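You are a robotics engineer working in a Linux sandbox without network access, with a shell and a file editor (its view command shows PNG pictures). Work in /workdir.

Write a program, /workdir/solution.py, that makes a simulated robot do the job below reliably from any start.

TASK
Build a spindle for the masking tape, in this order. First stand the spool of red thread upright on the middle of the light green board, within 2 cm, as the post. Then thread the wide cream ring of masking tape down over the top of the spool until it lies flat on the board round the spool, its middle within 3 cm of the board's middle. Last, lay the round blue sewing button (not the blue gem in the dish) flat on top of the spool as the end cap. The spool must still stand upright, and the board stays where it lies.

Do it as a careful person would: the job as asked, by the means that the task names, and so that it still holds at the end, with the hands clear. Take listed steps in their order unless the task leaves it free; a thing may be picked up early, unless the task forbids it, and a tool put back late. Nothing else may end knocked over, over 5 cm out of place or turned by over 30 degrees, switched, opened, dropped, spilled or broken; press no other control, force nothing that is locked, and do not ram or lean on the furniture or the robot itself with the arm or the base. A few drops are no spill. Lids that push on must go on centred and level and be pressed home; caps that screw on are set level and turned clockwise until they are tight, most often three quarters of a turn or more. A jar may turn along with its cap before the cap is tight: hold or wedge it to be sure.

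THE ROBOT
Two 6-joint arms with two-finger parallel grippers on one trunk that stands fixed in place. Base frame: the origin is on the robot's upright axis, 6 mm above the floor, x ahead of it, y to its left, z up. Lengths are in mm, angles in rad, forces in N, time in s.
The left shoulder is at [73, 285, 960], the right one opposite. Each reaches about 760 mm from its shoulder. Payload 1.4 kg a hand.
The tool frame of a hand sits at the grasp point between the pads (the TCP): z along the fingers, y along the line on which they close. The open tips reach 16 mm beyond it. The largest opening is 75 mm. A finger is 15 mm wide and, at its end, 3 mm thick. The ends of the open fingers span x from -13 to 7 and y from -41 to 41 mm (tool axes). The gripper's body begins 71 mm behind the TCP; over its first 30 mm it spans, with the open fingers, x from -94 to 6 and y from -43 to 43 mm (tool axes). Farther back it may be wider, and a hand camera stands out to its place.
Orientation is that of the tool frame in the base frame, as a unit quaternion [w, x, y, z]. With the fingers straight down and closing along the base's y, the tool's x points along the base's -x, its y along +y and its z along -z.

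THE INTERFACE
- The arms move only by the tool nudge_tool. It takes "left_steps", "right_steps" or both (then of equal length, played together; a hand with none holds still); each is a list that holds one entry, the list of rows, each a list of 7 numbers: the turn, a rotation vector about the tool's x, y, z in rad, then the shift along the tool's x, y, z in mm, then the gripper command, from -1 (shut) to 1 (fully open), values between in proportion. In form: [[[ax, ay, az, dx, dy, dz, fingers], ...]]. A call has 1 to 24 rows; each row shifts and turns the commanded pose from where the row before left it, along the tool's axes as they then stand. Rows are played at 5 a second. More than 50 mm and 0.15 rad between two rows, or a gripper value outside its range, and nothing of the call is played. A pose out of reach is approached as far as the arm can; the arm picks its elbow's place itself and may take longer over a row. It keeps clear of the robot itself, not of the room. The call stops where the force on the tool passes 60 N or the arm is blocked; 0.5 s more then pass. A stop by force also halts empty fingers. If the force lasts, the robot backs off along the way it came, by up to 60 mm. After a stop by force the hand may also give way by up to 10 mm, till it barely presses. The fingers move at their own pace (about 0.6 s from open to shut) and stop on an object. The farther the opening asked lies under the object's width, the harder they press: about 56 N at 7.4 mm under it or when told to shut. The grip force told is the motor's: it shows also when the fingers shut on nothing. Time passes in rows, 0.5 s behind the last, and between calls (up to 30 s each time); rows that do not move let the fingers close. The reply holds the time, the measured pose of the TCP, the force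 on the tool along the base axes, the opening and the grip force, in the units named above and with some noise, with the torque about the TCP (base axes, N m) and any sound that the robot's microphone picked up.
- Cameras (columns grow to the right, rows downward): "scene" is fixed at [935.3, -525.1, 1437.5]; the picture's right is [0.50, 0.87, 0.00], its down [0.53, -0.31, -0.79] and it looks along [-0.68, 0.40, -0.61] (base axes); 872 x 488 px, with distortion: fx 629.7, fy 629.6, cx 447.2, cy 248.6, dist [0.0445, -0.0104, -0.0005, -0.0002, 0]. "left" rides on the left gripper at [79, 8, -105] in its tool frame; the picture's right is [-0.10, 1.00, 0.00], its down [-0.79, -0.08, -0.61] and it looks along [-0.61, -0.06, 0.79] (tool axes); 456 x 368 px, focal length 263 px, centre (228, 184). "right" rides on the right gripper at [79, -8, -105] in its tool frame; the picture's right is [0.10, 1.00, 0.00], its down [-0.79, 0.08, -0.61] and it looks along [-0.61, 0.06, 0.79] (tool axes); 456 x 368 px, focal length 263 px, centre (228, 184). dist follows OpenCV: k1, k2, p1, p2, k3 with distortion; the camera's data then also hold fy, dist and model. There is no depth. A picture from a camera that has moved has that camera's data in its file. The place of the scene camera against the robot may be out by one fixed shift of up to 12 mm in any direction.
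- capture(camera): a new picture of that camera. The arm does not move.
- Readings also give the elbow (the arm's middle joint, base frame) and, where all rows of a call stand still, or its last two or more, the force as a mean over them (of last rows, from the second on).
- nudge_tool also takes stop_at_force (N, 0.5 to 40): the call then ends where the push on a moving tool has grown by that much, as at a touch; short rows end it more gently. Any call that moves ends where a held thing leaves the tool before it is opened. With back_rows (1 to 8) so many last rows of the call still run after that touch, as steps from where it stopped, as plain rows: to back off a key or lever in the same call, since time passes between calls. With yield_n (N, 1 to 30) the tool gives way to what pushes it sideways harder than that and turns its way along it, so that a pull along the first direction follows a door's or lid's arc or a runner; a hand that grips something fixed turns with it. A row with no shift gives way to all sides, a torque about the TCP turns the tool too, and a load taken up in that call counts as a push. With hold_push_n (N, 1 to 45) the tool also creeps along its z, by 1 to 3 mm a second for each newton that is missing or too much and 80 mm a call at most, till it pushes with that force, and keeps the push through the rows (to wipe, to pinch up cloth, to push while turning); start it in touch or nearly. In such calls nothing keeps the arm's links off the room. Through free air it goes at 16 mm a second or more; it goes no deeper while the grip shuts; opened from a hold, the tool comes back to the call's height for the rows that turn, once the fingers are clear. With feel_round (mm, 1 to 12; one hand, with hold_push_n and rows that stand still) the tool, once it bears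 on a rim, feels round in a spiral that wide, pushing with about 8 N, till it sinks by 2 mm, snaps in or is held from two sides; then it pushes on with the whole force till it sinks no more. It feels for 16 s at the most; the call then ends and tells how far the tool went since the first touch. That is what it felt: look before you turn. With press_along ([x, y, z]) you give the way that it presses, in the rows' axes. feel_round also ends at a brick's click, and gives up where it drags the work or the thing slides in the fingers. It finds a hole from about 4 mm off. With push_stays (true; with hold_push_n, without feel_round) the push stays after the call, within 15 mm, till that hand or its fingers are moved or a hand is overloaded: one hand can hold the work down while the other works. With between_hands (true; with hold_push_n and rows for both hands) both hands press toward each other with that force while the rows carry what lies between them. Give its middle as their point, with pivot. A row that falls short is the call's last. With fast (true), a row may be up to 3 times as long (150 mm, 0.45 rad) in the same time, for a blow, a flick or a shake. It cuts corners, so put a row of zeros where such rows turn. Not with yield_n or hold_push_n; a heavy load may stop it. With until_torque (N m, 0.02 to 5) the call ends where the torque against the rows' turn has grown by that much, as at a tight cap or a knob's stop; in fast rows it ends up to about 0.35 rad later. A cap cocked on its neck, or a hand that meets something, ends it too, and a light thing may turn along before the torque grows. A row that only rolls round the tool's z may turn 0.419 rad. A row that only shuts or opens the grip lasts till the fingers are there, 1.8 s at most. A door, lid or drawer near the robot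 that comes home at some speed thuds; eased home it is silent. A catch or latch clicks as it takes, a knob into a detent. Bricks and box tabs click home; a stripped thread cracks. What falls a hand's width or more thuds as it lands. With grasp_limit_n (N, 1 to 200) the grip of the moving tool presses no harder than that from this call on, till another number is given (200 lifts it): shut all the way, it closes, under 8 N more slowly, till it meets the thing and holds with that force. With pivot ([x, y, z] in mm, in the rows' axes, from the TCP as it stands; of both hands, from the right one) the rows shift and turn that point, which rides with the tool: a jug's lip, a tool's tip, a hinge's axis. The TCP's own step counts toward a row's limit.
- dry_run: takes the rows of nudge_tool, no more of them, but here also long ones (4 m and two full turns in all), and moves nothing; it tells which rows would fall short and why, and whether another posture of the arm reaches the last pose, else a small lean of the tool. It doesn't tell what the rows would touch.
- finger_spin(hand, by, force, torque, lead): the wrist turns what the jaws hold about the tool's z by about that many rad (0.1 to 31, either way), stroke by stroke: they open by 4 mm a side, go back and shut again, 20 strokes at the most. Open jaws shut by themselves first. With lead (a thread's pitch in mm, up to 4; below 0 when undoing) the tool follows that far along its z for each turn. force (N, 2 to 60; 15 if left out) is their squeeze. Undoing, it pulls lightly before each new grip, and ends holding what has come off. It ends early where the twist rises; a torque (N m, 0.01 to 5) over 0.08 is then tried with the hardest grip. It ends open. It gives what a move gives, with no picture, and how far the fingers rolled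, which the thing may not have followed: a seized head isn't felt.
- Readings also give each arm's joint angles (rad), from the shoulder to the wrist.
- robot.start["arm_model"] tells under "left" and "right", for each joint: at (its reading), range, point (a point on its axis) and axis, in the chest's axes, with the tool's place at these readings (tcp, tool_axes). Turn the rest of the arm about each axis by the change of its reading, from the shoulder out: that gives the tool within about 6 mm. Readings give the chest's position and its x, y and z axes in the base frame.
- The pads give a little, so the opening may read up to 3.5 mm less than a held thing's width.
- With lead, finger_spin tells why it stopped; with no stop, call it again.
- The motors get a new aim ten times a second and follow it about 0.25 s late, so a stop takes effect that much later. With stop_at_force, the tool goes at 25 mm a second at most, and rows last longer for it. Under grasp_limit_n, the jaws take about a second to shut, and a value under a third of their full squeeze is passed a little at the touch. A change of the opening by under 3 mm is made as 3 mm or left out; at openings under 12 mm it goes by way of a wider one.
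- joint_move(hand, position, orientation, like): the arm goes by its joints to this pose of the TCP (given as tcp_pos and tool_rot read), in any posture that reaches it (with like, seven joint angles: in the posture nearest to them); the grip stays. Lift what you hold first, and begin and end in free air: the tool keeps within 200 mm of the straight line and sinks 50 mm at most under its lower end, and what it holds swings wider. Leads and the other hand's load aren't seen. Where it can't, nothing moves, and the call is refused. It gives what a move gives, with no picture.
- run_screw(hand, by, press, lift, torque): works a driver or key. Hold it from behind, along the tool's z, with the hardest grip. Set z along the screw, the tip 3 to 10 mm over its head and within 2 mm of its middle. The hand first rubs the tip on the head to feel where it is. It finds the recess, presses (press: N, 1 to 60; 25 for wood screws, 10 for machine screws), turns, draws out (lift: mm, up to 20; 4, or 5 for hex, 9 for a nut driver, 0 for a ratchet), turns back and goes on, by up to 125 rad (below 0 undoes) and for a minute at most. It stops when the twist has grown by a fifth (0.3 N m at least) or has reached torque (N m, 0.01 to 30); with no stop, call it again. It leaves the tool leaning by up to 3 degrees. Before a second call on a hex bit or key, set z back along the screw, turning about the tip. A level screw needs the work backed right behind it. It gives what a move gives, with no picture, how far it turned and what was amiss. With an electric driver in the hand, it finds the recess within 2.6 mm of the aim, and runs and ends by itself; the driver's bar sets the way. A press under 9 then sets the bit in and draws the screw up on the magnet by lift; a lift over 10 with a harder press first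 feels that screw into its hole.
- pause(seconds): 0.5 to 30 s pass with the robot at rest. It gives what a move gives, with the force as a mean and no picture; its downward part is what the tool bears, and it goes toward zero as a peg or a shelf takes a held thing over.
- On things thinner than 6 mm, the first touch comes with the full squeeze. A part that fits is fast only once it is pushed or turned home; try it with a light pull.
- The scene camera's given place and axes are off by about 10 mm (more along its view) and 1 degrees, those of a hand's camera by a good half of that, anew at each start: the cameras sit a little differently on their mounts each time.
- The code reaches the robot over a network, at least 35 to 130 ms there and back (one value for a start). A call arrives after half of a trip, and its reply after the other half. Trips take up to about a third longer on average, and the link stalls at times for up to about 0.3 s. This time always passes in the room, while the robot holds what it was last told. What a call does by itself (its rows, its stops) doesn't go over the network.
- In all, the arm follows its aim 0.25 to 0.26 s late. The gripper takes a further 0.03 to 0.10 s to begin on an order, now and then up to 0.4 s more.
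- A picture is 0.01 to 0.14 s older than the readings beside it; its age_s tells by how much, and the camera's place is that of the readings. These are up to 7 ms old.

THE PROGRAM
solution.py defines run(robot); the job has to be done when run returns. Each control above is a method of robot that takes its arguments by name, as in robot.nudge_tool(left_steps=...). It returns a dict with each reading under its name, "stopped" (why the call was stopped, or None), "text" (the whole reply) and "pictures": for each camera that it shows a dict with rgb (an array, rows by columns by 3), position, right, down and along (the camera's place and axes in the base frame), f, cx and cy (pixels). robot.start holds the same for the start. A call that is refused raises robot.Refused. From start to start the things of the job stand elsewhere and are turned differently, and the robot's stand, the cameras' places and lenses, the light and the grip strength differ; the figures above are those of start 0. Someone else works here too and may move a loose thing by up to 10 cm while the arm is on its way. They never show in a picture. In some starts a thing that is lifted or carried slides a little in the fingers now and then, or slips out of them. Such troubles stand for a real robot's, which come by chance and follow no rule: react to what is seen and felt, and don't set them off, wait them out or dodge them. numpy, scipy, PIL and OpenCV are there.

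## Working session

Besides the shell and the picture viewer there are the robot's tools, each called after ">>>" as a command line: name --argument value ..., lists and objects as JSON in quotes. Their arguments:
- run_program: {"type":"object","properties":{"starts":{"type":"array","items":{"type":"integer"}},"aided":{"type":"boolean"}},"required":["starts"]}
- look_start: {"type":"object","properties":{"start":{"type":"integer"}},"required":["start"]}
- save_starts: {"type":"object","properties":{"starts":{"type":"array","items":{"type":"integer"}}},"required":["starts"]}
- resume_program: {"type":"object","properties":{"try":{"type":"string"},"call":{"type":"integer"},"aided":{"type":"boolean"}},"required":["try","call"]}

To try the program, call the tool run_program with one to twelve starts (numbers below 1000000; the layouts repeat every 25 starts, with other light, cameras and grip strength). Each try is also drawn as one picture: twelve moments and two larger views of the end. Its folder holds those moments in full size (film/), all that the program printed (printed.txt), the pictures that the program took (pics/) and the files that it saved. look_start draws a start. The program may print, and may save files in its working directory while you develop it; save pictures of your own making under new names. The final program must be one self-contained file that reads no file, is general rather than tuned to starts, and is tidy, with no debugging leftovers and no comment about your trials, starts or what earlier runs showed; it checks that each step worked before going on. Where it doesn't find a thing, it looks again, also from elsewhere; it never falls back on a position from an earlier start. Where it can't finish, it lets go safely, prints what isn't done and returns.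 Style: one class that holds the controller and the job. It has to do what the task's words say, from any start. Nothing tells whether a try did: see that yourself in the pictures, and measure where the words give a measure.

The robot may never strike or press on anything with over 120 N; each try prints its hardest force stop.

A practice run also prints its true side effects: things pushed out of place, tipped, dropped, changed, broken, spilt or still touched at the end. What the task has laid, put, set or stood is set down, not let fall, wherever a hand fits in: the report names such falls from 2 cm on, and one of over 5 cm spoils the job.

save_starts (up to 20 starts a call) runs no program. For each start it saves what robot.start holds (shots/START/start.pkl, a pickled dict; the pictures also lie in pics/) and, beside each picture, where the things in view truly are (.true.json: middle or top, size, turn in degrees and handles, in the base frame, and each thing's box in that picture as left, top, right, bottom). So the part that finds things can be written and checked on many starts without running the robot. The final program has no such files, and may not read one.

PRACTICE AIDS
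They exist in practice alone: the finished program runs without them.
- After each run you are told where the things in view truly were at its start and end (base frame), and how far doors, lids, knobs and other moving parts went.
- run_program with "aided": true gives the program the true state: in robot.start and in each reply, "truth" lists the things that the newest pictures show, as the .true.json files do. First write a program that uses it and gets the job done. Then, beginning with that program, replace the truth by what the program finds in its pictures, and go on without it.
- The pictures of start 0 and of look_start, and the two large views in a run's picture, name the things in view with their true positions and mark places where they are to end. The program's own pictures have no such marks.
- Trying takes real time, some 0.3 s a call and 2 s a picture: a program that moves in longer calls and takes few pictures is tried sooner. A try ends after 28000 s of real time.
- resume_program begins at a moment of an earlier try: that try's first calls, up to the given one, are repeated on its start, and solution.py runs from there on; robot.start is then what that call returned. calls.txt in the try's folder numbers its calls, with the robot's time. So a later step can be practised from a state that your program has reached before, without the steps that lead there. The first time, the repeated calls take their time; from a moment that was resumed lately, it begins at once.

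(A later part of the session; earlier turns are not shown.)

```bash
cd /workdir && cat dev/build.sh && wc -l dev/part_*.py && cat dev/part_head.py dev/part_motion.py
```

```text
#!/bin/bash
cd /workdir/dev
cat part_head.py part_vision.py part_find.py part_motion.py part_job.py > ../solution.py
[ "$1" = final ] || cat debug.py $1 >> ../solution.py
python -c "import ast;ast.parse(open('../solution.py').read())"
   73 dev/part_find.py
  201 dev/part_head.py
  514 dev/part_job.py
  187 dev/part_motion.py
  215 dev/part_vision.py
 1190 total
"""Builds a spindle on the green board: thread spool, masking tape ring, button.

Lengths are in mm and angles in rad. The pose of a thing is that of the middle of its underside.
"""
from contextlib import suppress
from itertools import islice
from types import SimpleNamespace

import cv2
import numpy as np
from scipy import ndimage
from scipy.optimize import least_squares

UP = np.array([0.0, 0.0, 1.0])
LEVEL = np.eye(3)

# The robot.
JOINTS = [0, 1, 3, 4, 5, 6]                 # the readings that belong to real joints
ELBOW, WRIST, STRAIGHT_ELBOW = 2, 3, 0.24
EASY_POSTURE = np.array([0.0, 0.7, 1.2, 0.8, 1.57, 0.0])
FRICTION = np.array([5, 14, 8, 7, 6, 6]) / 1000        # how far each joint trails its aim
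ERROR_SPREAD = np.repeat([0.015, 0.07, 0.008, 25.0, 6.0, 0.008], 3)     # see actual and lens_pose
FINGERS_DOWN = np.diag([-1.0, 1.0, -1.0])
FULL_OPENING = 75.0
TIP = np.array([6.0, 0.0, 16.0])            # the fingertips' corner on the camera's side, tool frame
CAMERA, CAMERA_RADIUS = np.array([83.0, 0.0, -113.0]), 12.0
PITCHES = np.radians(np.arange(0, 67, 2))   # outward leans of the fingers, which add reach
FLATTEST_VIEW = 0.95
TWISTS = np.radians([0, 20, -20, 40, -40, 60, -60, 80, -80])
FARTHEST = 780.0                            # from an arm's base; things beyond that are not of the job
BEST_VIEW = np.array([-0.38, 0.0, 0.92])    # from the camera, past the fingertips, tool axes
CALIBRATION_VIEWS = [(380, 0, 0.1), (310, 0.5, 0), (350, -0.45, 0.25), (300, 0, 0.4), (250, 0, 0)]  # see view_from
SWEEP = [(500, 0.55), (470, 0.05), (470, -0.4), (650, -0.3), (650, 0.1), (650, 0.5)]    # reach and inward bearing
WORKSPACE = np.meshgrid(np.arange(200, 850, 2.5), np.arange(-700, 700, 2.5))

# The things.
HEIGHT = {"board": 4.0, "spool": 43.0, "tape": 25.0, "button": 3.4}
RADIUS = {"spool": 14.0, "tape": 55.6, "button": 10.55}
BOARD_HALF = np.array([150.0, 85.0])
THREAD_RADIUS, THREAD_START, FLANGE = 12.5, 6.2, 3.3
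HOLE_RADIUS = 38.0
LEVEL_SPREAD, LEVEL_SLOPE = 1.5, 0.015      # how far a thing may seem off its level: on the board, and per mm from it
EDGE_BLEED = 0.5                            # by how many pixels a colour may spread beyond its thing's edge

# How each is gripped: the width between the pads, the opening before, the squeeze in N.
WIDTH = {"spool": 2 * THREAD_RADIUS, "tape": RADIUS["tape"] - HOLE_RADIUS, "button": 2 * RADIUS["button"]}
OPENING = {"spool": 62.0, "tape": 44.0, "button": 40.0}
LETTING_GO = {"spool": 55.0, "tape": 30.0, "button": 40.0}
SQUEEZE = {"spool": 22.0, "tape": 35.0, "button": 18.0}
AIM = {"spool": (4, 5, 4), "tape": (4, 5, 3), "button": (1.8, 2.5, 2)}  # allowed miss: ahead, across, in height
LEAN = {"spool": 0.17, "tape": 0.01, "button": 0.15}        # how far it may lean in the hand without being righted
PLAY = {"spool": np.array([4, 1, 4, 0.03, 0.05, 0.03]),     # how it may shift and turn in the fingers, tool axes
        "tape": np.array([6, 2, 6, 0.1, 0.15, 0.1]),
        "button": np.array([2, 1, 1.5, 0.05, 0.2, 0.05])}

# The job.
STEPS = ["spool", "tape", "button"]
ALLOWED = {"spool": 11.0, "tape": 21.0, "button": 12.0}     # how far off the middle a thing counts as placed
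MORE_ONCE_BUILT_ON = 5.0
CARRY = 38.0                                # height of a carried thing over the table, with room for it to slide
OVER_SPOOL = HEIGHT["spool"] + 25
BESIDE = 115.0                              # how far from the spool the ring is raised
ATTEMPTS = 45


def turn(vector):
    """The rotation matrix of a rotation vector."""
    return cv2.Rodrigues(np.asarray(vector, float))[0]


def turn_vector(matrix):
    """The rotation vector of a rotation matrix."""
    skew = (matrix - matrix.T)[[2, 0, 1], [1, 2, 0]] / 2
    sine = np.linalg.norm(skew)
    return skew * np.arctan2(sine, (np.trace(matrix) - 1) / 2) / max(sine, 1e-12)


def turn_onto(a, b):
    """The smallest rotation that takes the unit vector a to the unit vector b."""
    axis = np.cross(a, b)
    sine = np.linalg.norm(axis)
    return turn(axis * np.arctan2(sine, a @ b) / max(sine, 1e-12))


def circles(radius, *heights):
    """Points on level circles round the z axis."""
    angle = np.linspace(0, 2 * np.pi, 72, endpoint=False)
    return np.vstack([np.c_[radius * np.cos(angle), radius * np.sin(angle), np.full(72, h)] for h in heights])


def ramp(value, low, high):
    """0 at low, 1 at high, straight in between."""
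    return np.clip((value - low) / (high - low), 0, 1)


def apart(a, b):
    """The level distance between two points."""
    return float(np.hypot(a[0] - b[0], a[1] - b[1]))


class Spindle:
    """The controller of both arms and the job that they do."""

    def __init__(self, robot):
        self.robot = robot
        self.reading = robot.start
        self.arms = [self.make_arm(name) for name in ("right", "left")]
        self.white = {}                     # camera -> colour of the grey table
        self.scene_serves = True            # whether the scene camera is the one that tells where the board is
        self.table = -np.inf                # height of the table top, once it is known
        self.things = {}                    # kind -> latest sighting
        self.homes = {}                     # kind -> where it was first picked up
        self.in_the_way = []                # what has to be put aside, the last first
        self.fallen = set()                 # what has slipped out of the fingers and not been picked up since
        self.refuted = {kind: [] for kind in RADIUS}    # places of sightings that have led nowhere

    # ------------------------------------------------------------------ arm model

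    def make_arm(self, name):
        start = self.robot.start
        model, picture = start["arm_model"][name], start["pictures"][name]
        origin, chest = np.array(start["chest position"]), np.array(start["chest axes"])
        axes = np.array(model["axis"])[JOINTS] @ chest
        limits = np.array(model["range"])[JOINTS].T
        arm = SimpleNamespace(
            name=name, zero=np.array(model["at"])[JOINTS], axes=axes / np.linalg.norm(axes, axis=1)[:, None],
            points=origin + np.array(model["point"])[JOINTS] @ chest,
            tcp=origin + np.array(model["tcp"]) @ chest, frame=self.square(np.array(model["tool_axes"]) @ chest),
            low=limits[0] + 0.04, high=limits[1] - 0.04,
            errors=np.zeros(len(ERROR_SPREAD)), calibrated=False, lags=np.outer([1, -1], FRICTION),
            fingers=1.0, held=None)
        arm.low[ELBOW] = STRAIGHT_ELBOW + 0.15
        arm.command = self.joints(arm)
        arm.lens = arm.frame.T @ (np.array(picture["position"]) - start[name + "_tcp_pos"])
        arm.sight = arm.frame.T @ self.square([picture[k] for k in ("right", "down", "along")])
        return arm

    @staticmethod
    def square(axes):
        """The rotation matrix nearest to the one with these columns."""
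        u, _, v = np.linalg.svd(np.array(axes, float).T)
        return u @ v

    def joints(self, arm):
        return np.array(self.reading[arm.name + "_joint angles"], float)[JOINTS]

    @staticmethod
    def forward(arm, q):
        """Tool position, tool axes and Jacobian of the nominal arm."""
        rot, shift, axes, points = np.eye(3), np.zeros(3), [], []
        for axis, point, angle in zip(arm.axes, arm.points, q - arm.zero):
            axes.append(rot @ axis)
            points.append(rot @ point + shift)
            rot = rot @ turn(axis * angle)
            shift = points[-1] - rot @ point
        tcp = rot @ arm.tcp + shift
        return tcp, rot @ arm.frame, np.c_[np.cross(axes, tcp - np.array(points)), axes].T

    def actual(self, arm, q, errors=None):
        """As forward, for the real arm: with its joint offsets, its sag and the shift of its base."""
        errors = arm.errors if errors is None else errors
        sag = self.forward(arm, q)[2][2] / 500 * np.r_[0, errors[6:9], 0, 0]
        tcp, rot, jacobian = self.forward(arm, q + errors[:6] - sag)
        return tcp + errors[9:12], rot, jacobian

    def tool(self, arm):
        return self.actual(arm, self.joints(arm))[:2]

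    def lens_pose(self, arm, q, errors):
        """The real place and axes of the hand's camera, which is shifted and turned on its mount."""
        tcp, rot, _ = self.actual(arm, q, errors)
        return tcp + rot @ (arm.lens + errors[12:15]), rot @ turn(errors[15:18]) @ arm.sight

    def inverse(self, arm, position, rot, q, margin=0.0):
        """The joint readings near q that bring the real tool closest to a pose, and the miss that is left."""
        low, high = arm.low + margin * np.array([1, 1, 4, 1, 1, 1]), arm.high - margin
        weight = np.repeat([1.0, 30.0], 3)
        q = np.clip(q, low, high)
        for _ in range(40):
            tcp, axes, jacobian = self.actual(arm, q)
            miss, jacobian = weight * np.r_[position - tcp, turn_vector(rot @ axes.T)], weight[:, None] * jacobian
            pull = jacobian.T @ miss
            jacobian[:, (q <= low) & (pull < 0) | (q >= high) & (pull > 0)] = 0
            step = np.linalg.solve(jacobian.T @ jacobian + (miss @ miss / 4 + 1) * np.eye(6), jacobian.T @ miss)
            q = np.clip(q + step, low, high)
            if abs(step).max() < 1e-4:
                break
        return q, np.linalg.norm(miss)

    def reaches(self, arm, position, rot):
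        start = EASY_POSTURE + np.eye(6)[0] * self.bearing(arm, position)
        return self.inverse(arm, position, rot, start, margin=0.04)[1] < 0.25

    @staticmethod
    def bearing(arm, position):
        return np.arctan2(position[1] - arm.points[0][1], position[0] - arm.points[0][0])

    def attitude(self, arm, position, pitch, twist=0.0):
        """Tool axes with level jaws and the fingers leaning by pitch towards position, or twist beside it."""
        return turn(UP * (self.bearing(arm, position) + twist)) @ turn([0, -pitch, 0]) @ FINGERS_DOWN

    # ------------------------------------------------------------------ motion

    def width(self, arm):
        return self.reading[arm.name + "_grip_width"]

    def send(self, arm, rows, **options):
        """Plays rows of steps. Raises InterruptedError if the arm is stopped or loses what it holds."""
        for first in range(0, len(rows), 24):
            steps = [[[*map(float, row), float(arm.fingers)] for row in rows[first:first + 24]]]
            try:
                self.reading = self.robot.nudge_tool(**{arm.name + "_steps": steps}, **options)
            except self.robot.Refused as refusal:
                arm.command = self.joints(arm)
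                raise InterruptedError(f"a move of the {arm.name} arm was refused") from refusal
            stopped, short = self.reading["stopped"], "out of reach" in self.reading["text"]
            if short:
                self.relax(arm)
            if stopped or short:
                arm.command = self.joints(arm)
            if arm.held and self.width(arm) < WIDTH[arm.held.kind] - 7:
                kind, arm.held = arm.held.kind, None
                self.fallen.add(kind)
                raise InterruptedError(f"the {kind} slipped out of the fingers")
            if stopped or short and np.any(rows):
                raise InterruptedError(f"the {arm.name} arm was stopped: {stopped or 'out of reach'}")

    def relax(self, arm):
        """Makes the pose that the arm has got to its command."""
        position, orientation, angles = (list(self.reading[f"{arm.name}_{key}"])
                                         for key in ("tcp_pos", "tool_rot", "joint angles"))
        with suppress(self.robot.Refused):
            self.reading = self.robot.joint_move(hand=arm.name, position=position, orientation=orientation, like=angles)

    def command(self, arm, aims):
        """Takes the arm's command through these joint angles."""
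        position, rot, _ = self.forward(arm, arm.command)
        rows = []
        for q in aims:
            arm.command = np.clip(q, arm.low - 0.03, arm.high + 0.02)
            aim, axes, _ = self.forward(arm, arm.command)
            shift, spin = aim - position, turn_vector(rot.T @ axes)
            count = int(max(np.linalg.norm(shift) / 48, np.linalg.norm(spin) / 0.14)) + 1
            rows += [np.r_[spin, shift @ rot @ turn(spin * k / count)] / count for k in range(count)]
            position, rot = aim, axes
        self.send(arm, rows + [np.zeros(6)])

    def nudge(self, arm, shift, spin=(0, 0, 0)):
        """Changes the command by a small shift and turn along the base axes."""
        jacobian = self.actual(arm, self.joints(arm))[2]
        self.command(arm, [arm.command + np.clip(np.linalg.solve(jacobian, np.r_[shift, spin]), -0.08, 0.08)])

    def follow(self, arm, poses):
        """Takes the real tool through poses. Each joint is aimed ahead by the lag it has shown so far."""
        path = [self.joints(arm)]
        for position, rot in poses:
            path.append(self.inverse(arm, position, rot, path[-1])[0])
        lag, aims = arm.command - path[0], []
        for q, step in zip(path[1:], np.diff(path, axis=0)):
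            lag = lag + np.clip(np.where(step > 0, *arm.lags) - lag, -abs(step), abs(step))
            aims.append(q + lag)
        self.command(arm, aims)
        if len(poses) >= 5:
            run, lag = path[-1] - path[-5], np.clip(arm.command - self.joints(arm), -0.03, 0.03)
            arm.lags += 0.4 * (lag - arm.lags) * [run > 0.02, run < -0.02]

    def way_to(self, arm, position, rot, pace):
        """Poses from the tool's to the given one, round the arm's own axis, at most pace apart."""
        start, start_rot = self.tool(arm)
        base, first, last = arm.points[0], self.bearing(arm, start), self.bearing(arm, position)
        back = turn(UP * (first - last))
        shift, spin = base + back @ (position - base) - start, turn_vector(start_rot.T @ back @ rot)
        length = np.linalg.norm(shift) + abs(last - first) * apart(start, base) + 200 * np.linalg.norm(spin)
        poses = []
        for share in np.linspace(0, 1, int(length / pace) + 2)[1:]:
            swing = turn(UP * share * (last - first))
            poses.append((base + swing @ (start + share * shift - base), swing @ start_rot @ turn(share * spin)))
        return poses

    def settle(self, arm, position, rot, tolerance):
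        """Corrects the command until the tool rests within tolerance of the pose.

        Raises InterruptedError if the tool stays far off, before the soft arm presses hard.
        """
        pushed = np.zeros(3)
            tcp, axes = self.tool(arm)
            miss = np.linalg.norm(position - tcp)
            if miss < tolerance * (1 + tried / 15):
                return
            if np.linalg.norm(pushed) > 30:
                break
            shift = (position - tcp) * np.clip(0.7 * miss, 1.3, 4) / miss
            self.nudge(arm, shift, 0.3 * turn_vector(rot @ axes.T))
            pushed += shift
        if np.linalg.norm(position - self.tool(arm)[0]) > tolerance + 5:
            raise InterruptedError(f"something holds the {arm.name} hand back")

    def move(self, arm, position, rot, tolerance=None, pace=8.0):
        """A short, slow, direct move."""
        self.follow(arm, self.way_to(arm, position, rot, pace))
        if tolerance:
            self.settle(arm, position, rot, tolerance)

    def headroom(self, arm, position, rot, opening, margin=12.0, ignore=()):
        """How far the fingers, the camera and what is held stay above the known things on the table."""
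        fingers = [[x, side * (opening / 2 + thickness), z] for side in (-1, 1)
                   for x, thickness, z in ((6, 2, 16), (-4, 2, 16), (7, 8, -10), (7, 14, -35))]
        points = np.r_[position + np.array(fingers) @ rot.T, [position + rot @ CAMERA - CAMERA_RADIUS * UP]]
        if arm.held:
            rim = arm.held.position + circles(RADIUS[arm.held.kind], 0) @ arm.held.rot.T
            points = np.r_[points, position + rim @ rot.T]
        room = np.inf
        for kind in RADIUS.keys() & self.things.keys() - ignore:
            thing = self.things[kind]
            over = np.hypot(*(points - thing.position)[:, :2].T) < RADIUS[kind] + margin
            room = min([room, *(points[over, 2] - thing.position[2] - HEIGHT[kind])])
        return room

    def travel(self, arm, position, rot, clearance=30.0, pace=30.0):
        """A longer move, which rises over the known things on its way."""
        poses = self.way_to(arm, position, rot, pace / 3)
        rises = np.array([max(0.0, clearance - self.headroom(arm, *pose, self.width(arm))) for pose in poses])
        steps = np.arange(len(poses))
        rises = np.max(rises - abs(steps[:, None] - steps) * pace / 4, 1) * ramp(steps[-1] - steps, 0, 3)
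        start, start_rot = self.tool(arm)
        lift = [(start + rise * UP, start_rot) for rise in np.arange(rises[0], 3, -pace / 2)[::-1]]
        self.follow(arm, lift + [(p + rise * UP, r) for (p, r), rise in zip(poses, rises)][::-3][::-1])

    def lower(self, arm, height, patience=2, strain=0.0):
        """Takes the tool down until it is held up, near this height, and leaves only this share of the arm's strain.

        A touch bends the wrist or stalls the tool. Friction alone can stall it too, so a stall well above that
        height has to last for patience nudges to count.
        """
        position, rot = self.tool(arm)
        self.move(arm, np.r_[position[:2], min(height, position[2]) - 1], rot, pace=4)
        heights = [self.tool(arm)[0][2]]
        while heights[-1] > height - 12 and len(heights) < 14:
            bent = (arm.command - self.joints(arm) - arm.lags[0])[WRIST] > 0.014
            count = 2 if heights[-1] < height + 1.5 else patience
            if bent or len(heights) > count and heights[-1 - count] - heights[-1] < 1.2:
                slack = self.joints(arm) + arm.lags.mean(0)
                return self.command(arm, np.linspace(arm.command, slack + strain * (arm.command - slack), 4)[1:])
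            self.nudge(arm, (position - self.tool(arm)[0]) * [0.5, 0.5, 0] - 3 * UP)
            heights.append(self.tool(arm)[0][2])
        raise InterruptedError("nothing was there to touch")

    def set_opening(self, arm, opening):
        arm.fingers = 2 * opening / FULL_OPENING - 1
        self.send(arm, np.zeros((2, 6)))

    def grip(self, arm, force):
        arm.fingers = -1.0
        self.send(arm, np.zeros((7, 6)), grasp_limit_n=force)
        return self.width(arm)

    def rise(self, arm, height):
        """Draws the tool up and back to this height over the table, if it is lower."""
        position, rot = self.tool(arm)
        lack = self.table + height - position[2]
        if lack > 5:
            self.move(arm, position + lack * (UP - rot[:, 2] * [1, 1, 0] / 2), rot, pace=15)

    def park(self, arm, outward=0.0):
        """Draws the arm back, out of the other's way and clear of the things."""
        bearing = outward * np.sign(arm.points[0][1])
        position = arm.points[0] + arm.errors[9:12] + turn(UP * bearing) @ [240.0, 0.0, 55.0]
        if np.linalg.norm(self.tool(arm)[0] - position) > 30:
            self.rise(arm, 110)
            self.travel(arm, position, self.attitude(arm, position, 0.05), pace=40)

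    def make_room_for(self, arm):
        self.park(next(other for other in self.arms if other is not arm))

    def view_from(self, arm, target, distance, twist=0.0, lean=0.0):
        """Brings the hand's camera to a distance from target, as steeply as it can plus lean, and looks."""
        def pose(pitch):
            rot = self.attitude(arm, target, min(pitch, FLATTEST_VIEW), twist)
            position = target - rot @ (arm.lens + distance * BEST_VIEW)
            return np.r_[position[:2], max(position[2], self.table + 90)], rot

        self.make_room_for(arm)
        self.rise(arm, 90)
        steepest = next((pitch for pitch in PITCHES if self.reaches(arm, *pose(pitch))), FLATTEST_VIEW)
        self.travel(arm, *pose(steepest + lean), pace=40)
        return self.look(arm)
```

```bash
cd /workdir && cat dev/part_job.py
```

```text
    # ------------------------------------------------------------------ knowing where things are

    def floor(self, position):
        """The point on the board or the table under a position."""
        board = self.things["board"]
        on_board = np.all(abs((position - board.position) @ board.rot)[:2] < BOARD_HALF)
        return np.r_[position[:2], self.table + HEIGHT["board"] * on_board]

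    def over_ring(self, position, margin=0.0):
        """Whether a position is over the ring's wall."""
        ring = self.things.get("tape")
        return bool(ring) and HOLE_RADIUS + margin < apart(position, ring.position) < RADIUS["tape"] - margin

    def perch(self, view, place):
        """Where the line of sight to a place meets the top of the ring, or else the place itself."""
        top = self.cast(view, self.project(view, place), self.things["tape"].position[2] + HEIGHT["tape"])
        return top if top[2] > place[2] + 10 and self.over_ring(top) else place

    def sight(self, view, kind, near=None, within=40.0, touched=False):
        """Looks for a thing, anywhere or near a place, and notes where it is; touched if its level has been felt."""
        def spread(place):
            level = LEVEL_SPREAD + bool(view.arm) * LEVEL_SLOPE * apart(place, self.things["board"].position)
            return np.array([30, 30, 0.5 if touched else level, 0, 0, 0])

        if near is None:
            places = [self.floor(place) for place in self.guesses(view, kind, self.table)]
        else:
            places = [near] + [place if apart(place, near) < 15 else self.floor(place)
                               for place in self.guesses(view, kind, near[2]) if apart(place, near) < within]
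        if kind == "button" and "tape" in self.things:
            places = [self.perch(view, place) for place in places]
        refuted = [] if view.arm else self.refuted[kind]
        fits = [self.fit(view, kind, place, LEVEL, spread(place)) for place in places
                if self.nearby(place) and all(apart(place, wrong) > 25 for wrong in refuted)]
        fits = [seen for seen in fits if seen and seen.score > (0.6 if near is None else 0.52) and seen.share > 0.4]
        if not fits:
            return None
        self.things[kind] = max(fits, key=lambda seen: seen.share)
        return self.things[kind]

    def scene_views(self):
        """The scene camera's view as it is, and then with the arms drawn back to two places."""
        yield self.look()
        for outward in (0.0, 0.9):
            for arm in self.arms:
                self.park(arm, outward)
            yield self.look()

    def hand_views(self, arm, distance):
        """Views of a hand's camera that cover the board, once it is known, and the table within the arm's reach."""
        base, inward = arm.points[0], -np.sign(arm.points[0][1])
        targets = [base + turn(UP * inward * bearing) @ [reach, 0, -120] for reach, bearing in SWEEP]
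        if arm.calibrated:
            targets = [self.goal("spool"), *map(self.floor, targets)]
        for target in targets:
            yield self.view_from(arm, target, distance)

    def board_views(self):
        """Views that may show the whole board. All places are reckoned from the one that the arms are calibrated to."""
        if self.scene_serves:
            yield from self.scene_views()
        for arm in [arm for arm in self.arms if arm.calibrated] or self.arms:
            if not arm.calibrated:
                self.scene_serves, self.table, self.things = False, -np.inf, {}
            yield from self.hand_views(arm, 420)

    def note_board(self, view):
        """Notes the board, and with it the table, if a view shows it. If it has moved, other places are forgotten."""
        board = self.find_board(view)
        if not board:
            return False
        self.white.setdefault(view.camera, view.grey)
        known = self.things.get("board")
        if not known:
            self.table = board.position[2]
        board.position = self.cast(view, self.project(view, board.position), self.table)
        board.rot = turn_onto(board.rot[:, 2], UP) @ board.rot
        if not known or apart(board.position, known.position) > 8 or abs(board.rot[:, 0] @ known.rot[:, 1]) > 0.04:
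            self.things = {"board": board}
        return True

    def survey(self):
        """Finds the board, and notes the untouched things that the same view shows."""
        view = next(filter(self.note_board, self.board_views()), None)
        if not view:
            raise RuntimeError("the green board is nowhere to be seen")
        for kind in RADIUS.keys() - self.things.keys() - self.homes.keys():
            self.sight(view, kind)

    def search(self, kind):
        """Looks for a thing: closely at the spindle if it can be there, then with the scene and the hand cameras."""
        if kind in self.homes:
            lost = [each for each in STEPS if each in self.homes and each not in self.things]
            self.inspect(next(arm for arm in self.arms if arm.calibrated), lost)
        if kind in self.things or any(self.sight(view, kind) for view in self.scene_views()):
            return
        for arm in self.arms:
            self.calibrate(arm)
            if any(self.sight(view, kind) for view in self.hand_views(arm, 300)):
                return
        if kind != "button" or kind not in self.homes or not self.in_place("tape"):
            raise RuntimeError(f"the {kind} is nowhere to be seen")
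        self.in_the_way = ["button", "tape"]        # the ring can hide a button that has fallen into it

    def refute(self, kind, place):
        """Notes that a sighting has led nowhere. True if one at this place has done so before."""
        self.refuted[kind].append(place)
        return any(apart(place, earlier) < 10 for earlier in self.refuted[kind][:-1])

    def calibrate(self, arm):
        """Learns the arm's errors from views of the board, unless they are known."""
        for _ in range(3):
            if arm.calibrated:
                return
            self.survey()
            board, sightings, tips, misfit = self.things["board"], [], [], np.inf
            # Most of an arm's shift is the scene camera's error, which the arms share.
            arm.errors = np.zeros_like(arm.errors)
            arm.errors[9:12] = sum(other.errors[9:12] for other in self.arms if other.calibrated)
            self.set_opening(arm, FULL_OPENING)
            for distance, twist, lean in CALIBRATION_VIEWS:
                view = self.view_from(arm, board.position, distance, twist, lean)
                seen = self.match_board(view)
                tips += filter(None, [self.fingertips(view)])
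                if seen:
                    self.white.setdefault(view.camera, view.grey)
                    sightings.append((view, seen))
                    arm.errors, misfit = self.solve_errors(arm, sightings, tips, board)
            arm.calibrated = len(sightings) >= 3 and len(tips) > 0 and misfit < 25
            if not arm.calibrated:
                arm.errors = np.zeros_like(arm.errors)
                self.park(arm)
            arm.low[ELBOW] = STRAIGHT_ELBOW + 0.15 + max(-0.05, -arm.errors[ELBOW])
        if not arm.calibrated:
            raise RuntimeError(f"the {arm.name} hand's camera does not find the board")

    def true_up(self, view):
        """Corrects a hand camera's view, and its arm's model, by the board. False if the board does not lie there."""
        board = self.things["board"]
        seen = self.fit(view, "board", board.position, board.rot, np.repeat([6, 0.02], 3), span=32)
        if not seen or seen.score < 0.6 or apart(seen.position, board.position) > 16:
            return False
        view.eye += board.position - seen.position
        view.arm.errors[9:12] += board.position - seen.position
        return True

    def inspect(self, arm, kinds):
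        """Looks at the board's middle, if need be from several sides, and notes which of the things are there."""
        for kind in kinds:
            self.things.pop(kind, None)
        for twist in (0.0, 0.6, -0.6):
            if all(kind in self.things for kind in kinds):
                return
            view = self.view_from(arm, self.goal("spool") + 20 * UP, 230, twist, lean=0.1)
            if not self.true_up(view) and twist == 0:
                self.park(arm)
                self.survey()
            for kind in kinds:
                if kind not in self.things and (kind == "spool" or "spool" in self.things):
                    self.sight(view, kind, self.goal(kind))
                if kind not in self.things:
                    self.sight(view, kind, self.goal("spool"), within=130)

    # ------------------------------------------------------------------ picking and placing

    @staticmethod
    def hold(kind, pitch, side):
        """Where a thing's underside is in the tool frame as it is gripped.

        The spool is taken higher up at a flat pitch, which keeps the camera off the table. The ring hangs to one side.
        The button can be taken off centre, so that one finger fits between it and the board's edge.
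        """
        up = np.array([-np.sin(pitch), 0.0, -np.cos(pitch)])
        if kind == "spool":
            return np.array([0.0, 0.0, 6 + 4 * ramp(pitch, 0.95, 1.15)]) - (27 + 16 * ramp(pitch, 0.98, 1.15)) * up
        if kind == "tape":
            return np.array([-3.0, side * (RADIUS[kind] + HOLE_RADIUS) / 2, -3.0]) - HEIGHT[kind] * up
        inward = np.array([np.cos(pitch), 0.0, -np.sin(pitch)])
        return TIP + np.interp(pitch, [0, 0.2, 0.42, 0.6], [-5.0, -3.5, 0.5, 4.0]) * inward + [0, 6 * side, 0]

    def threaded(self, kind, place):
        """Whether this is the ring, lying round the spool."""
        return kind == "tape" and "spool" in self.things and apart(self.goal("tape"), place) < HOLE_RADIUS

    def tips_bear(self, place, position, rot, side):
        """Whether the open fingertips, in this tool pose, bear on what the button at place lies on."""
        def tips(beside, *aheads):
            return [position + rot @ (TIP + [x, y * (OPENING["button"] / 2 + beside), 0])
                    for x in aheads for y in (-1, 1) if y != side]

        if self.over_ring(place):
            return any(self.over_ring(tip, margin=5) for tip in tips(1, 0))
        return all(self.floor(tip)[2] <= self.floor(place)[2] for tip in tips(6, -14, 4))

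    def stance(self, arm, kind, place, pitch, side):
        """A tool pose, in reach and with room for the hand, that holds a thing at place; or None."""
        hold, lift = self.hold(kind, pitch, side), OVER_SPOOL if kind == "tape" else 20
        touched = {kind, "tape"} if self.over_ring(place) else {kind}
        for twist in TWISTS:
            rot = self.attitude(arm, place - self.attitude(arm, place, pitch, twist) @ hold, pitch, twist)
            position = place - rot @ hold
            camera = position + rot @ CAMERA - CAMERA_RADIUS * UP
            if (camera[2] < place[2] + 5 + max(0, self.floor(camera)[2] - self.floor(place)[2])
                    or not all(self.reaches(arm, position + height * UP, rot) for height in (0, lift))):
                return None
            if ((kind != "button" or self.tips_bear(place, position, rot, side))
                    and all(self.headroom(arm, position + shift, rot, LETTING_GO[kind], margin=2, ignore=touched) > -1
                            for shift in (0, 6 * UP - 30 * rot[:, 2]))):
                return position, rot
        return None

    def plan(self, kind, place, goal):
        """The arm, pitch and side that take a thing from place to goal most steeply, with reach to spare; or None."""
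        options = []
        for arm in self.arms:
            usual = np.sign(self.bearing(arm, place) - self.bearing(arm, goal)) or 1.0
            if self.threaded(kind, place):
                usual = np.sign(self.bearing(arm, self.goal("tape")) - self.bearing(arm, place)) or 1.0
            for side in {"spool": [0], "tape": [usual, -usual], "button": [0, 1, -1]}[kind]:
                serving = (pitch for pitch in PITCHES
                           if all(self.stance(arm, kind, end, pitch, side) for end in (place, goal)))
                pitches = list(islice(serving, 6))
                if pitches:
                    options.append((arm, pitches[len(pitches) // 3], side))
                    break
        return min(options, key=lambda option: (abs(option[2]), option[1]), default=None)

    def sight_again(self, arm, kind, first=False, touched=False):
        """Looks at a thing with the hand's camera. Raises InterruptedError if it has gone or been moved.

        A thing that vanishes twice at one place after the first look is merely hidden by the fingers or by glare.
        """
        known = self.things.pop(kind)
        seen = self.sight(self.look(arm), kind, known.position, 140, touched)
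        if not seen and self.refute(kind, known.position) and not first:
            seen = self.things[kind] = known
        if not seen or apart(seen.position, known.position) > (50 if first else 20):
            raise InterruptedError(f"the {kind} is not where it was")
        return seen.position

    def straddle(self, arm, kind, rot, hold):
        """Brings the open fingers round a thing until the hand's camera shows it between them; returns its place.

        The button is so thin that the fingertips have to rest on what it lies on. They are lifted for each
        correction, since dragging them would strain the arm, which would then spring off as they close.
        """
        thin, aim = kind == "button", self.things[kind].position - rot @ hold
        for tried in range(5):
            self.move(arm, aim + thin * 5 * UP, rot, tolerance=2.0)
            before = self.tool(arm)[0]
            if thin:
                self.lower(arm, aim[2], patience=5, strain=0.4)
            position, axes = self.tool(arm)
            if thin:
                self.things[kind].position[2] = (position + axes @ hold)[2]
            place = self.sight_again(arm, kind, touched=thin)
            off = place - position - axes @ hold
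            if np.all(abs(off @ np.c_[np.cross(axes[:, 1], UP), axes[:, 1], UP]) < np.add(AIM[kind], tried / 4)):
                return place
            aim = position + off + (before - position) * [0.35, 0.35, 0]
        raise InterruptedError(f"the fingers do not come to rest beside the {kind}")

    def pick(self, arm, kind, pitch, side):
        """Closes in on a thing, looking at it on the way, and lifts it."""
        place, hold = self.things[kind].position, self.hold(kind, pitch, side)
        self.rise(arm, 90)
        threaded = self.threaded(kind, place)
        self.set_opening(arm, (LETTING_GO if threaded else OPENING)[kind])
        for back, first in ((120, True), (50, False)):
            stance = self.stance(arm, kind, place, pitch, side)
            if not stance:
                raise InterruptedError(f"the {kind} needs another grip")
            position, rot = stance
            self.travel(arm, position - back * rot[:, 2], rot, clearance=10, pace=30 if first else 12)
            place = self.sight_again(arm, kind, first)
        self.move(arm, place - rot @ hold - 30 * rot[:, 2] + 6 * UP, rot, tolerance=4)
        place = self.straddle(arm, kind, rot, hold)
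        del self.things[kind]
        if not -3 < self.grip(arm, SQUEEZE[kind]) - WIDTH[kind] < 8:
            raise InterruptedError(f"the fingers missed the {kind}")
        position, axes = self.tool(arm)
        inside = (place - position) @ axes
        inside[1] = hold[1] if kind == "tape" else 0.0
        arm.held = SimpleNamespace(kind=kind, position=inside, rot=axes.T, pitch=pitch, side=side, origin=place)
        self.homes.setdefault(kind, place)
        self.fallen.discard(kind)
        self.move(arm, position + (OVER_SPOOL if threaded else CARRY) * UP, axes)
        self.check_held(arm)

    def check_held(self, arm):
        """Sees how the thing sits in the fingers now, and returns the view."""
        view, held = self.look(arm), arm.held
        position, rot = self.tool(arm)
        seen = self.fit(view, held.kind, position + rot @ held.position, rot @ held.rot, PLAY[held.kind], 16, rot)
        if seen and seen.score > 0.6:
            held.position, held.rot = (seen.position - position) @ rot, rot.T @ seen.rot
        return view

    def carrying(self, arm, place):
        """The tool pose that has the held thing level enough, with its underside at place."""
        held = arm.held
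        rot = self.attitude(arm, place - self.attitude(arm, place, held.pitch) @ held.position, held.pitch)
        levelling = turn_vector(turn_onto(rot @ held.rot[:, 2], UP))
        lean = np.linalg.norm(levelling) + 1e-9
        for angle in np.linspace(np.clip(lean - LEAN[held.kind], 0, 0.25), 0, 4):
            axes = turn(levelling * angle / lean) @ rot
            if self.reaches(arm, place - axes @ held.position, axes):
                break
        return place - axes @ held.position, axes

    def carry(self, arm, place):
        self.travel(arm, *self.carrying(arm, place), clearance=16, pace=18)
        return self.check_held(arm)

    def hover(self, arm, place, tolerance, pace=8.0):
        """Takes the held thing straight to a place in the air, and makes up for any sliding in the fingers."""
        self.move(arm, *self.carrying(arm, place), tolerance=tolerance + 1, pace=pace)
        self.check_held(arm)
        self.settle(arm, *self.carrying(arm, place), tolerance)

    def set_down(self, arm, place):
        """Lowers the held thing straight down until it bears on place, and lets go."""
        self.hover(arm, place + 10 * UP, tolerance=3)
        self.lower(arm, self.carrying(arm, place)[0][2])
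        self.let_go(arm, place)

    def let_go(self, arm, place):
        kind, arm.held = arm.held.kind, None
        self.things[kind] = SimpleNamespace(position=place, rot=LEVEL)
        self.set_opening(arm, LETTING_GO[kind])
        position, rot = self.tool(arm)
        self.move(arm, position - 45 * rot[:, 2] + 8 * UP, rot)

    def put_aside(self, arm, place):
        self.carry(arm, place + CARRY * UP)
        self.set_down(arm, place)

    def stand_spool(self, arm):
        if not self.true_up(self.carry(arm, self.goal("spool") + (CARRY - 4) * UP)) and self.scene_serves:
            self.note_board(self.look())
        self.set_down(arm, self.goal("spool"))

    def check_spool(self, view):
        """Notes where exactly the spool stands. Raises InterruptedError if it is not there any more."""
        self.true_up(view)
        if not self.sight(view, "spool", self.floor(self.things.pop("spool").position), within=20):
            raise InterruptedError("the spool is not where it was")

    def thread_tape(self, arm):
        spool, base = self.things["spool"].position, arm.points[0]
        beside = base + turn(UP * arm.held.side * BESIDE / apart(spool, base)) @ (spool - base)
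        self.check_spool(self.carry(arm, beside + (CARRY - 4) * UP))
        self.hover(arm, beside + OVER_SPOOL * UP, tolerance=5)
        # Off centre, the ring leaves more room for the finger inside it.
        place = self.goal("tape") - 5 * arm.held.side * self.tool(arm)[1][:, 1] * [1, 1, 0]
        self.hover(arm, place + OVER_SPOOL * UP, tolerance=5, pace=14)
        self.set_down(arm, place)

    def lay_button(self, arm):
        view = self.carry(arm, self.goal("button") + 16 * UP)
        for gap in (7.0, 2.5, 2.5, 2.5, 2.5, 2.5):
            self.check_spool(view)
            position, rot = self.tool(arm)
            off = position + rot @ arm.held.position - self.goal("button")
            if np.hypot(*off[:2]) < 3.5 and off[2] < 4.5:
                return self.let_go(arm, self.goal("button"))
            self.move(arm, *self.carrying(arm, self.goal("button") + gap * UP), tolerance=1.8, pace=4)
            view = self.check_held(arm)
        raise InterruptedError("the button does not come to rest over the spool")

    # ------------------------------------------------------------------ the job

    def goal(self, kind):
        if kind == "spool":
            return self.floor(self.things["board"].position)
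        spool = self.things["spool"].position
        return spool + HEIGHT["spool"] * UP if kind == "button" else spool

    def in_place(self, kind):
        if kind not in self.things or "spool" not in self.things:
            return False
        position, middle = self.things[kind].position, self.goal("button" if kind == "button" else "spool")
        built_on = any(self.in_place(later) for later in STEPS[STEPS.index(kind) + 1:])
        return (apart(position, middle) < ALLOWED[kind] + built_on * MORE_ONCE_BUILT_ON
                and abs(position[2] - middle[2]) < 10 and (kind != "tape" or self.threaded(kind, position)))

    def done(self, kind):
        """Whether a thing's step is done. A ring that merely fell into place is threaded again, if it can be."""
        if kind == "tape" and kind in self.fallen and self.in_place(kind):
            return not self.plan(kind, self.things[kind].position, self.goal(kind))
        return self.in_place(kind)

    def neighbours(self, kind, place, distance):
        """The other things that come within a distance of a place, the largest first."""
        others = sorted(RADIUS.keys() & self.things.keys() - {kind}, key=RADIUS.get, reverse=True)
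        return [other for other in others if apart(self.things[other].position, place) < RADIUS[other] + distance]

    def spare_places(self, kind):
        """Free places where a thing can wait: where it came from, and on the board's ends."""
        board = self.things["board"]
        offsets = [(93, 0)] if kind == "tape" else [(115, 45), (115, -45)]
        places = [self.homes[kind]] if kind in self.homes else []
        places += [self.floor(board.position + board.rot @ [end * x, y, 0]) for end in (-1, 1) for x, y in offsets]
        return [place for place in places if not self.neighbours(kind, place, RADIUS[kind] + 5)
                and apart(place, self.things[kind].position) > 30 and apart(place, board.position) > 90]

    def route(self, kind):
        """A plan for moving a thing, and the spare place that it goes to if not to its goal.

        A thing goes to a spare place when it is in the way, or when only the other arm reaches its goal.
        """
        place, aside = self.things[kind].position, kind in self.in_the_way
        plan = not aside and self.plan(kind, place, self.goal(kind))
        if plan:
            return plan, None
        for spare in self.spare_places(kind):
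            plan = self.plan(kind, place, spare)
            if plan and (aside or self.plan(kind, spare, self.goal(kind))):
                return plan, spare
        return None, None

    def transfer(self, kind, arm, pitch, side, spare):
        """Brings a thing to a spare place, or to its goal and checks it there. A new arm is only calibrated."""
        placed = [other for other in STEPS if other != kind and self.in_place(other)]
        if not arm.calibrated:
            self.calibrate(arm)
            self.inspect(arm, placed)
            return
        self.make_room_for(arm)
        self.pick(arm, kind, pitch, side)
        if spare is None:
            {"spool": self.stand_spool, "tape": self.thread_tape, "button": self.lay_button}[kind](arm)
            self.inspect(arm, placed + [kind])
        else:
            self.put_aside(arm, spare)
            del self.in_the_way[-1:]

    def work_on(self, kind):
        """Moves a thing, or notes what has to be put aside first. One that seems out of reach is looked for anew."""
        strays = [other for other in self.neighbours(kind, self.goal("spool"), RADIUS["tape"] + 20)
                  if other not in STEPS[:STEPS.index(kind)]]
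        place = self.things[kind].position
        close, near = ([other for other in self.neighbours(kind, place, RADIUS[kind] + gap)
                        if other not in self.in_the_way] for gap in (18, 50))
        plan, spare = self.route(kind)
        if strays and not self.in_the_way:
            self.in_the_way = strays[:1]
        elif near and not plan or close and kind == "button" and not self.over_ring(place):
            self.in_the_way = (self.in_the_way or [kind]) + near[:1]
        elif plan:
            self.transfer(kind, *plan, spare)
        elif self.refute(kind, self.things.pop(kind).position):
            raise RuntimeError(f"the {kind} is out of reach")
        else:
            for arm in self.arms:
                self.calibrate(arm)

    def free_hands(self):
        """Puts back what a hand still holds, and draws empty fingers away from the table."""
        for arm in self.arms:
            if arm.held:
                self.put_aside(arm, arm.held.origin)
            elif self.tool(arm)[0][2] < self.table + 100:
                self.set_opening(arm, np.clip(self.width(arm) + 6 * (arm.fingers == -1), 30, FULL_OPENING))
                self.rise(arm, 110)

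    def take_stock(self):
        """At the start and after a setback: frees the hands and sees how things stand."""
        self.free_hands()
        for arm in self.arms:
            if arm.calibrated and apart(self.tool(arm)[0], self.goal("spool")) < 130:
                self.inspect(arm, [kind for kind in STEPS if kind not in self.things or self.in_place(kind)])
        self.survey()

    def build(self):
        """Works until every thing is in its place. Raises RuntimeError if that can't be done."""
        in_doubt = True
        for _ in range(ATTEMPTS):
            try:
                if in_doubt:
                    self.take_stock()
                    in_doubt = False
                to_do = self.in_the_way[-1:] or [kind for kind in STEPS if not self.done(kind)]
                if not to_do:
                    return
                if to_do[0] in self.things:
                    self.work_on(to_do[0])
                else:
                    self.search(to_do[0])
            except InterruptedError as setback:
                print("Trying again:", setback)
                in_doubt = True
        raise RuntimeError("too many attempts failed")

    def withdraw(self):
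        for _ in range(3):
            with suppress(InterruptedError):
                self.free_hands()
                for arm in self.arms:
                    self.park(arm)
                return

    def run(self):
        try:
            self.build()
            outcome = "The spindle is built."
        except RuntimeError as trouble:
            outcome = f"Not placed: {', '.join(kind for kind in STEPS if not self.in_place(kind))} ({trouble})."
        self.withdraw()
        print(outcome)


def run(robot):
    Spindle(robot).run()
```

```bash
cd /workdir && dev/build.sh && cat dev/debug.py | head -120
```

```text
# ======== development wrapper
import pickle as _pk, functools as _ft, time as _time
_LOG=open('trace.txt','w'); _CALLS=open('moves.txt','w'); _D=[0]; _N=[0]; _TR=[None]; _VIEWS=[]
_NAME={'spool':'thread spool','board':'small green backdrop board','tape':'masking tape','button':'button'}
def _fmt(v):
    if isinstance(v,SimpleNamespace):
        if hasattr(v,'axes'): return v.name
        if hasattr(v,'focal'): return 'view%s'%getattr(v,'n','')
        return '<%s tilt %.1f%s>'%(_fmt(v.position),np.degrees(np.arccos(min(1,v.rot[2,2]))),' s%.2f/%.2f'%(v.score,v.share) if hasattr(v,'score') else '')
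    if isinstance(v,np.ndarray):
        if v.shape==(3,3): return 'R(p%.1f)'%np.degrees(np.arccos(min(1,abs(v[2,2]))))
        return '['+' '.join('%.1f'%x if abs(v).max()>3 else '%.3f'%x for x in v.ravel()[:18])+']'
    if isinstance(v,(tuple,list)): return '('+', '.join(_fmt(x) for x in v[:6])+')'
    if isinstance(v,float): return '%.2f'%v
    if isinstance(v,dict): return '{}'
    return str(v)
def _say(*a): print('  '*_D[0]+' '.join(map(str,a)),file=_LOG,flush=True)
class _Robot:
    def __init__(s,r): s.r=r; s.start=r.start; s.Refused=r.Refused; _TR[0]=r.start.get('truth')
    def __getattr__(s,n):
        def f(**k):
            _N[0]+=1; r=getattr(s.r,n)(**k)
            if r.get('truth') is not None: _TR[0]=r['truth']
            if n=='nudge_tool':
                h='left' if 'left_steps' in k else 'right'
                print(_N[0],'t%.1f'%r['t'],h,len(k[h+'_steps'][0]),'g%.2f'%k[h+'_steps'][0][-1][-1],r[h+'_tcp_pos'],'w',r[h+'_grip_width'],'ff',r[h+'_finger_force'],'F',r[h+'_force'],file=_CALLS,flush=True)
            if r.get('stopped') or 'reach' in r['text'] or 'sound' in r['text']:
                _say('!!',_N[0],r.get('stopped'),[l for l in r['text'].split('\n') if not l.startswith(('left_','right_','chest','t:','truth'))])
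            return r
        return f
def _wrap(name):
    f=getattr(Spindle,name)
    @_ft.wraps(f)
    def g(self,*a,**k):
        big=name in _BIG; n0=_N[0]
        head='%s(%s)'%(name,', '.join([_fmt(x) for x in a]+['%s=%s'%(x,_fmt(y)) for x,y in k.items()]))
        if big: _say('#%d t%.0f'%(n0,self.reading['t']),head)
        _D[0]+=1
        try: r=f(self,*a,**k)
        except Exception as e:
            if not hasattr(e,'said'): e.said=1; _say('XX #%d'%_N[0],name,repr(e))
            raise
        finally: _D[0]-=1
        x=''
        if name in('move','settle','travel','go_through'):
            x='calls %d err %s'%(_N[0]-n0,_fmt(self.tool(a[0])[0]-a[1])) if name!='go_through' else ''
        if name=='lower': x='calls %d at %s F %s lag %s'%(_N[0]-n0,_fmt(self.tool(a[0])[0]),self.reading[a[0].name+'_force'],_fmt(a[0].command-self.joints(a[0])))
        if name=='look':
            r.n=_N[0]; head='look'
            if _TR[0]:
                b=[t for t in self.robot.start['truth'] if t['name']==_NAME['board']][0]
                off=(self.things['board'].position if 'board' in self.things else 0)-(np.array(b['centre'])-[0,0,2]) if not hasattr(self,'_off') else self._off
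                if 'board' in self.things: self._off=off
                x=' '.join('%s%s t%s'%(k,_fmt(np.array(t['centre'])+off-UP*HEIGHT[k]/2),t['tilt']) for k in RADIUS for t in _TR[0] if t['name']==_NAME[k])
            _VIEWS.append(dict(n=r.n,arm=r.arm and r.arm.name,eye=r.eye.copy(),joints=r.arm and r.joints,errors=r.arm and r.arm.errors.copy(),rot=r.rot,table=self.table,things=dict(self.things),white=dict(self.white),tool=r.arm and self.tool(r.arm),held=r.arm and r.arm.held and SimpleNamespace(**vars(r.arm.held))))
        if name=='check_held' and a[0].held:
            p,R=self.tool(a[0]); h=a[0].held; x='tool %s world %s w %.1f'%(_fmt(h.position),_fmt(SimpleNamespace(position=p+R@h.position,rot=R@h.rot)),self.reading[a[0].name+'_grip_width'])
        if name=='solve_errors': head=name; r_='%s misfit %.1f n %d tips %d'%(np.round(np.r_[np.degrees(r[0][:9]),r[0][9:15]],1).tolist(),r[1],len(a[1]),len(a[2]))
        else: r_=_fmt(r)
        if name=='fit':
            _VIEWS[-1].setdefault('fits',[]).append((a[1],r))
            if a[1] in RADIUS and a[4][3]==0 and (not r or r.score>.6 or r.score<.35): return r
            head='fit '+a[1]
        if big and r is None or name=='settle' and _D[0]>3 or name=='let_go': return r
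        _say('=' if big else '#%d'%_N[0],name if big else head,'->',r_,x)
        return r
    setattr(Spindle,name,g)
_BIG=('take_stock','survey','work_on','pick','place','calibrate','inspect','search','locate','stand_spool','thread_tape','lay_button','put_aside','free_hands','turn_over')
for _n in _BIG+('plan','look','fit','sight','move','settle','travel','lower','grip','check_held','solve_errors','let_go','true_up','relief'):
    if hasattr(Spindle,_n): _wrap(_n)
def run(robot):
    t0=_time.time()
    try:
        if 'HACK' in globals(): HACK(_Robot(robot))
        else: Spindle(_Robot(robot)).run()
    finally:
        _pk.dump(_VIEWS,open('views.pkl','wb')); print('calls',_N[0],'real %.0f'%(_time.time()-t0))
```

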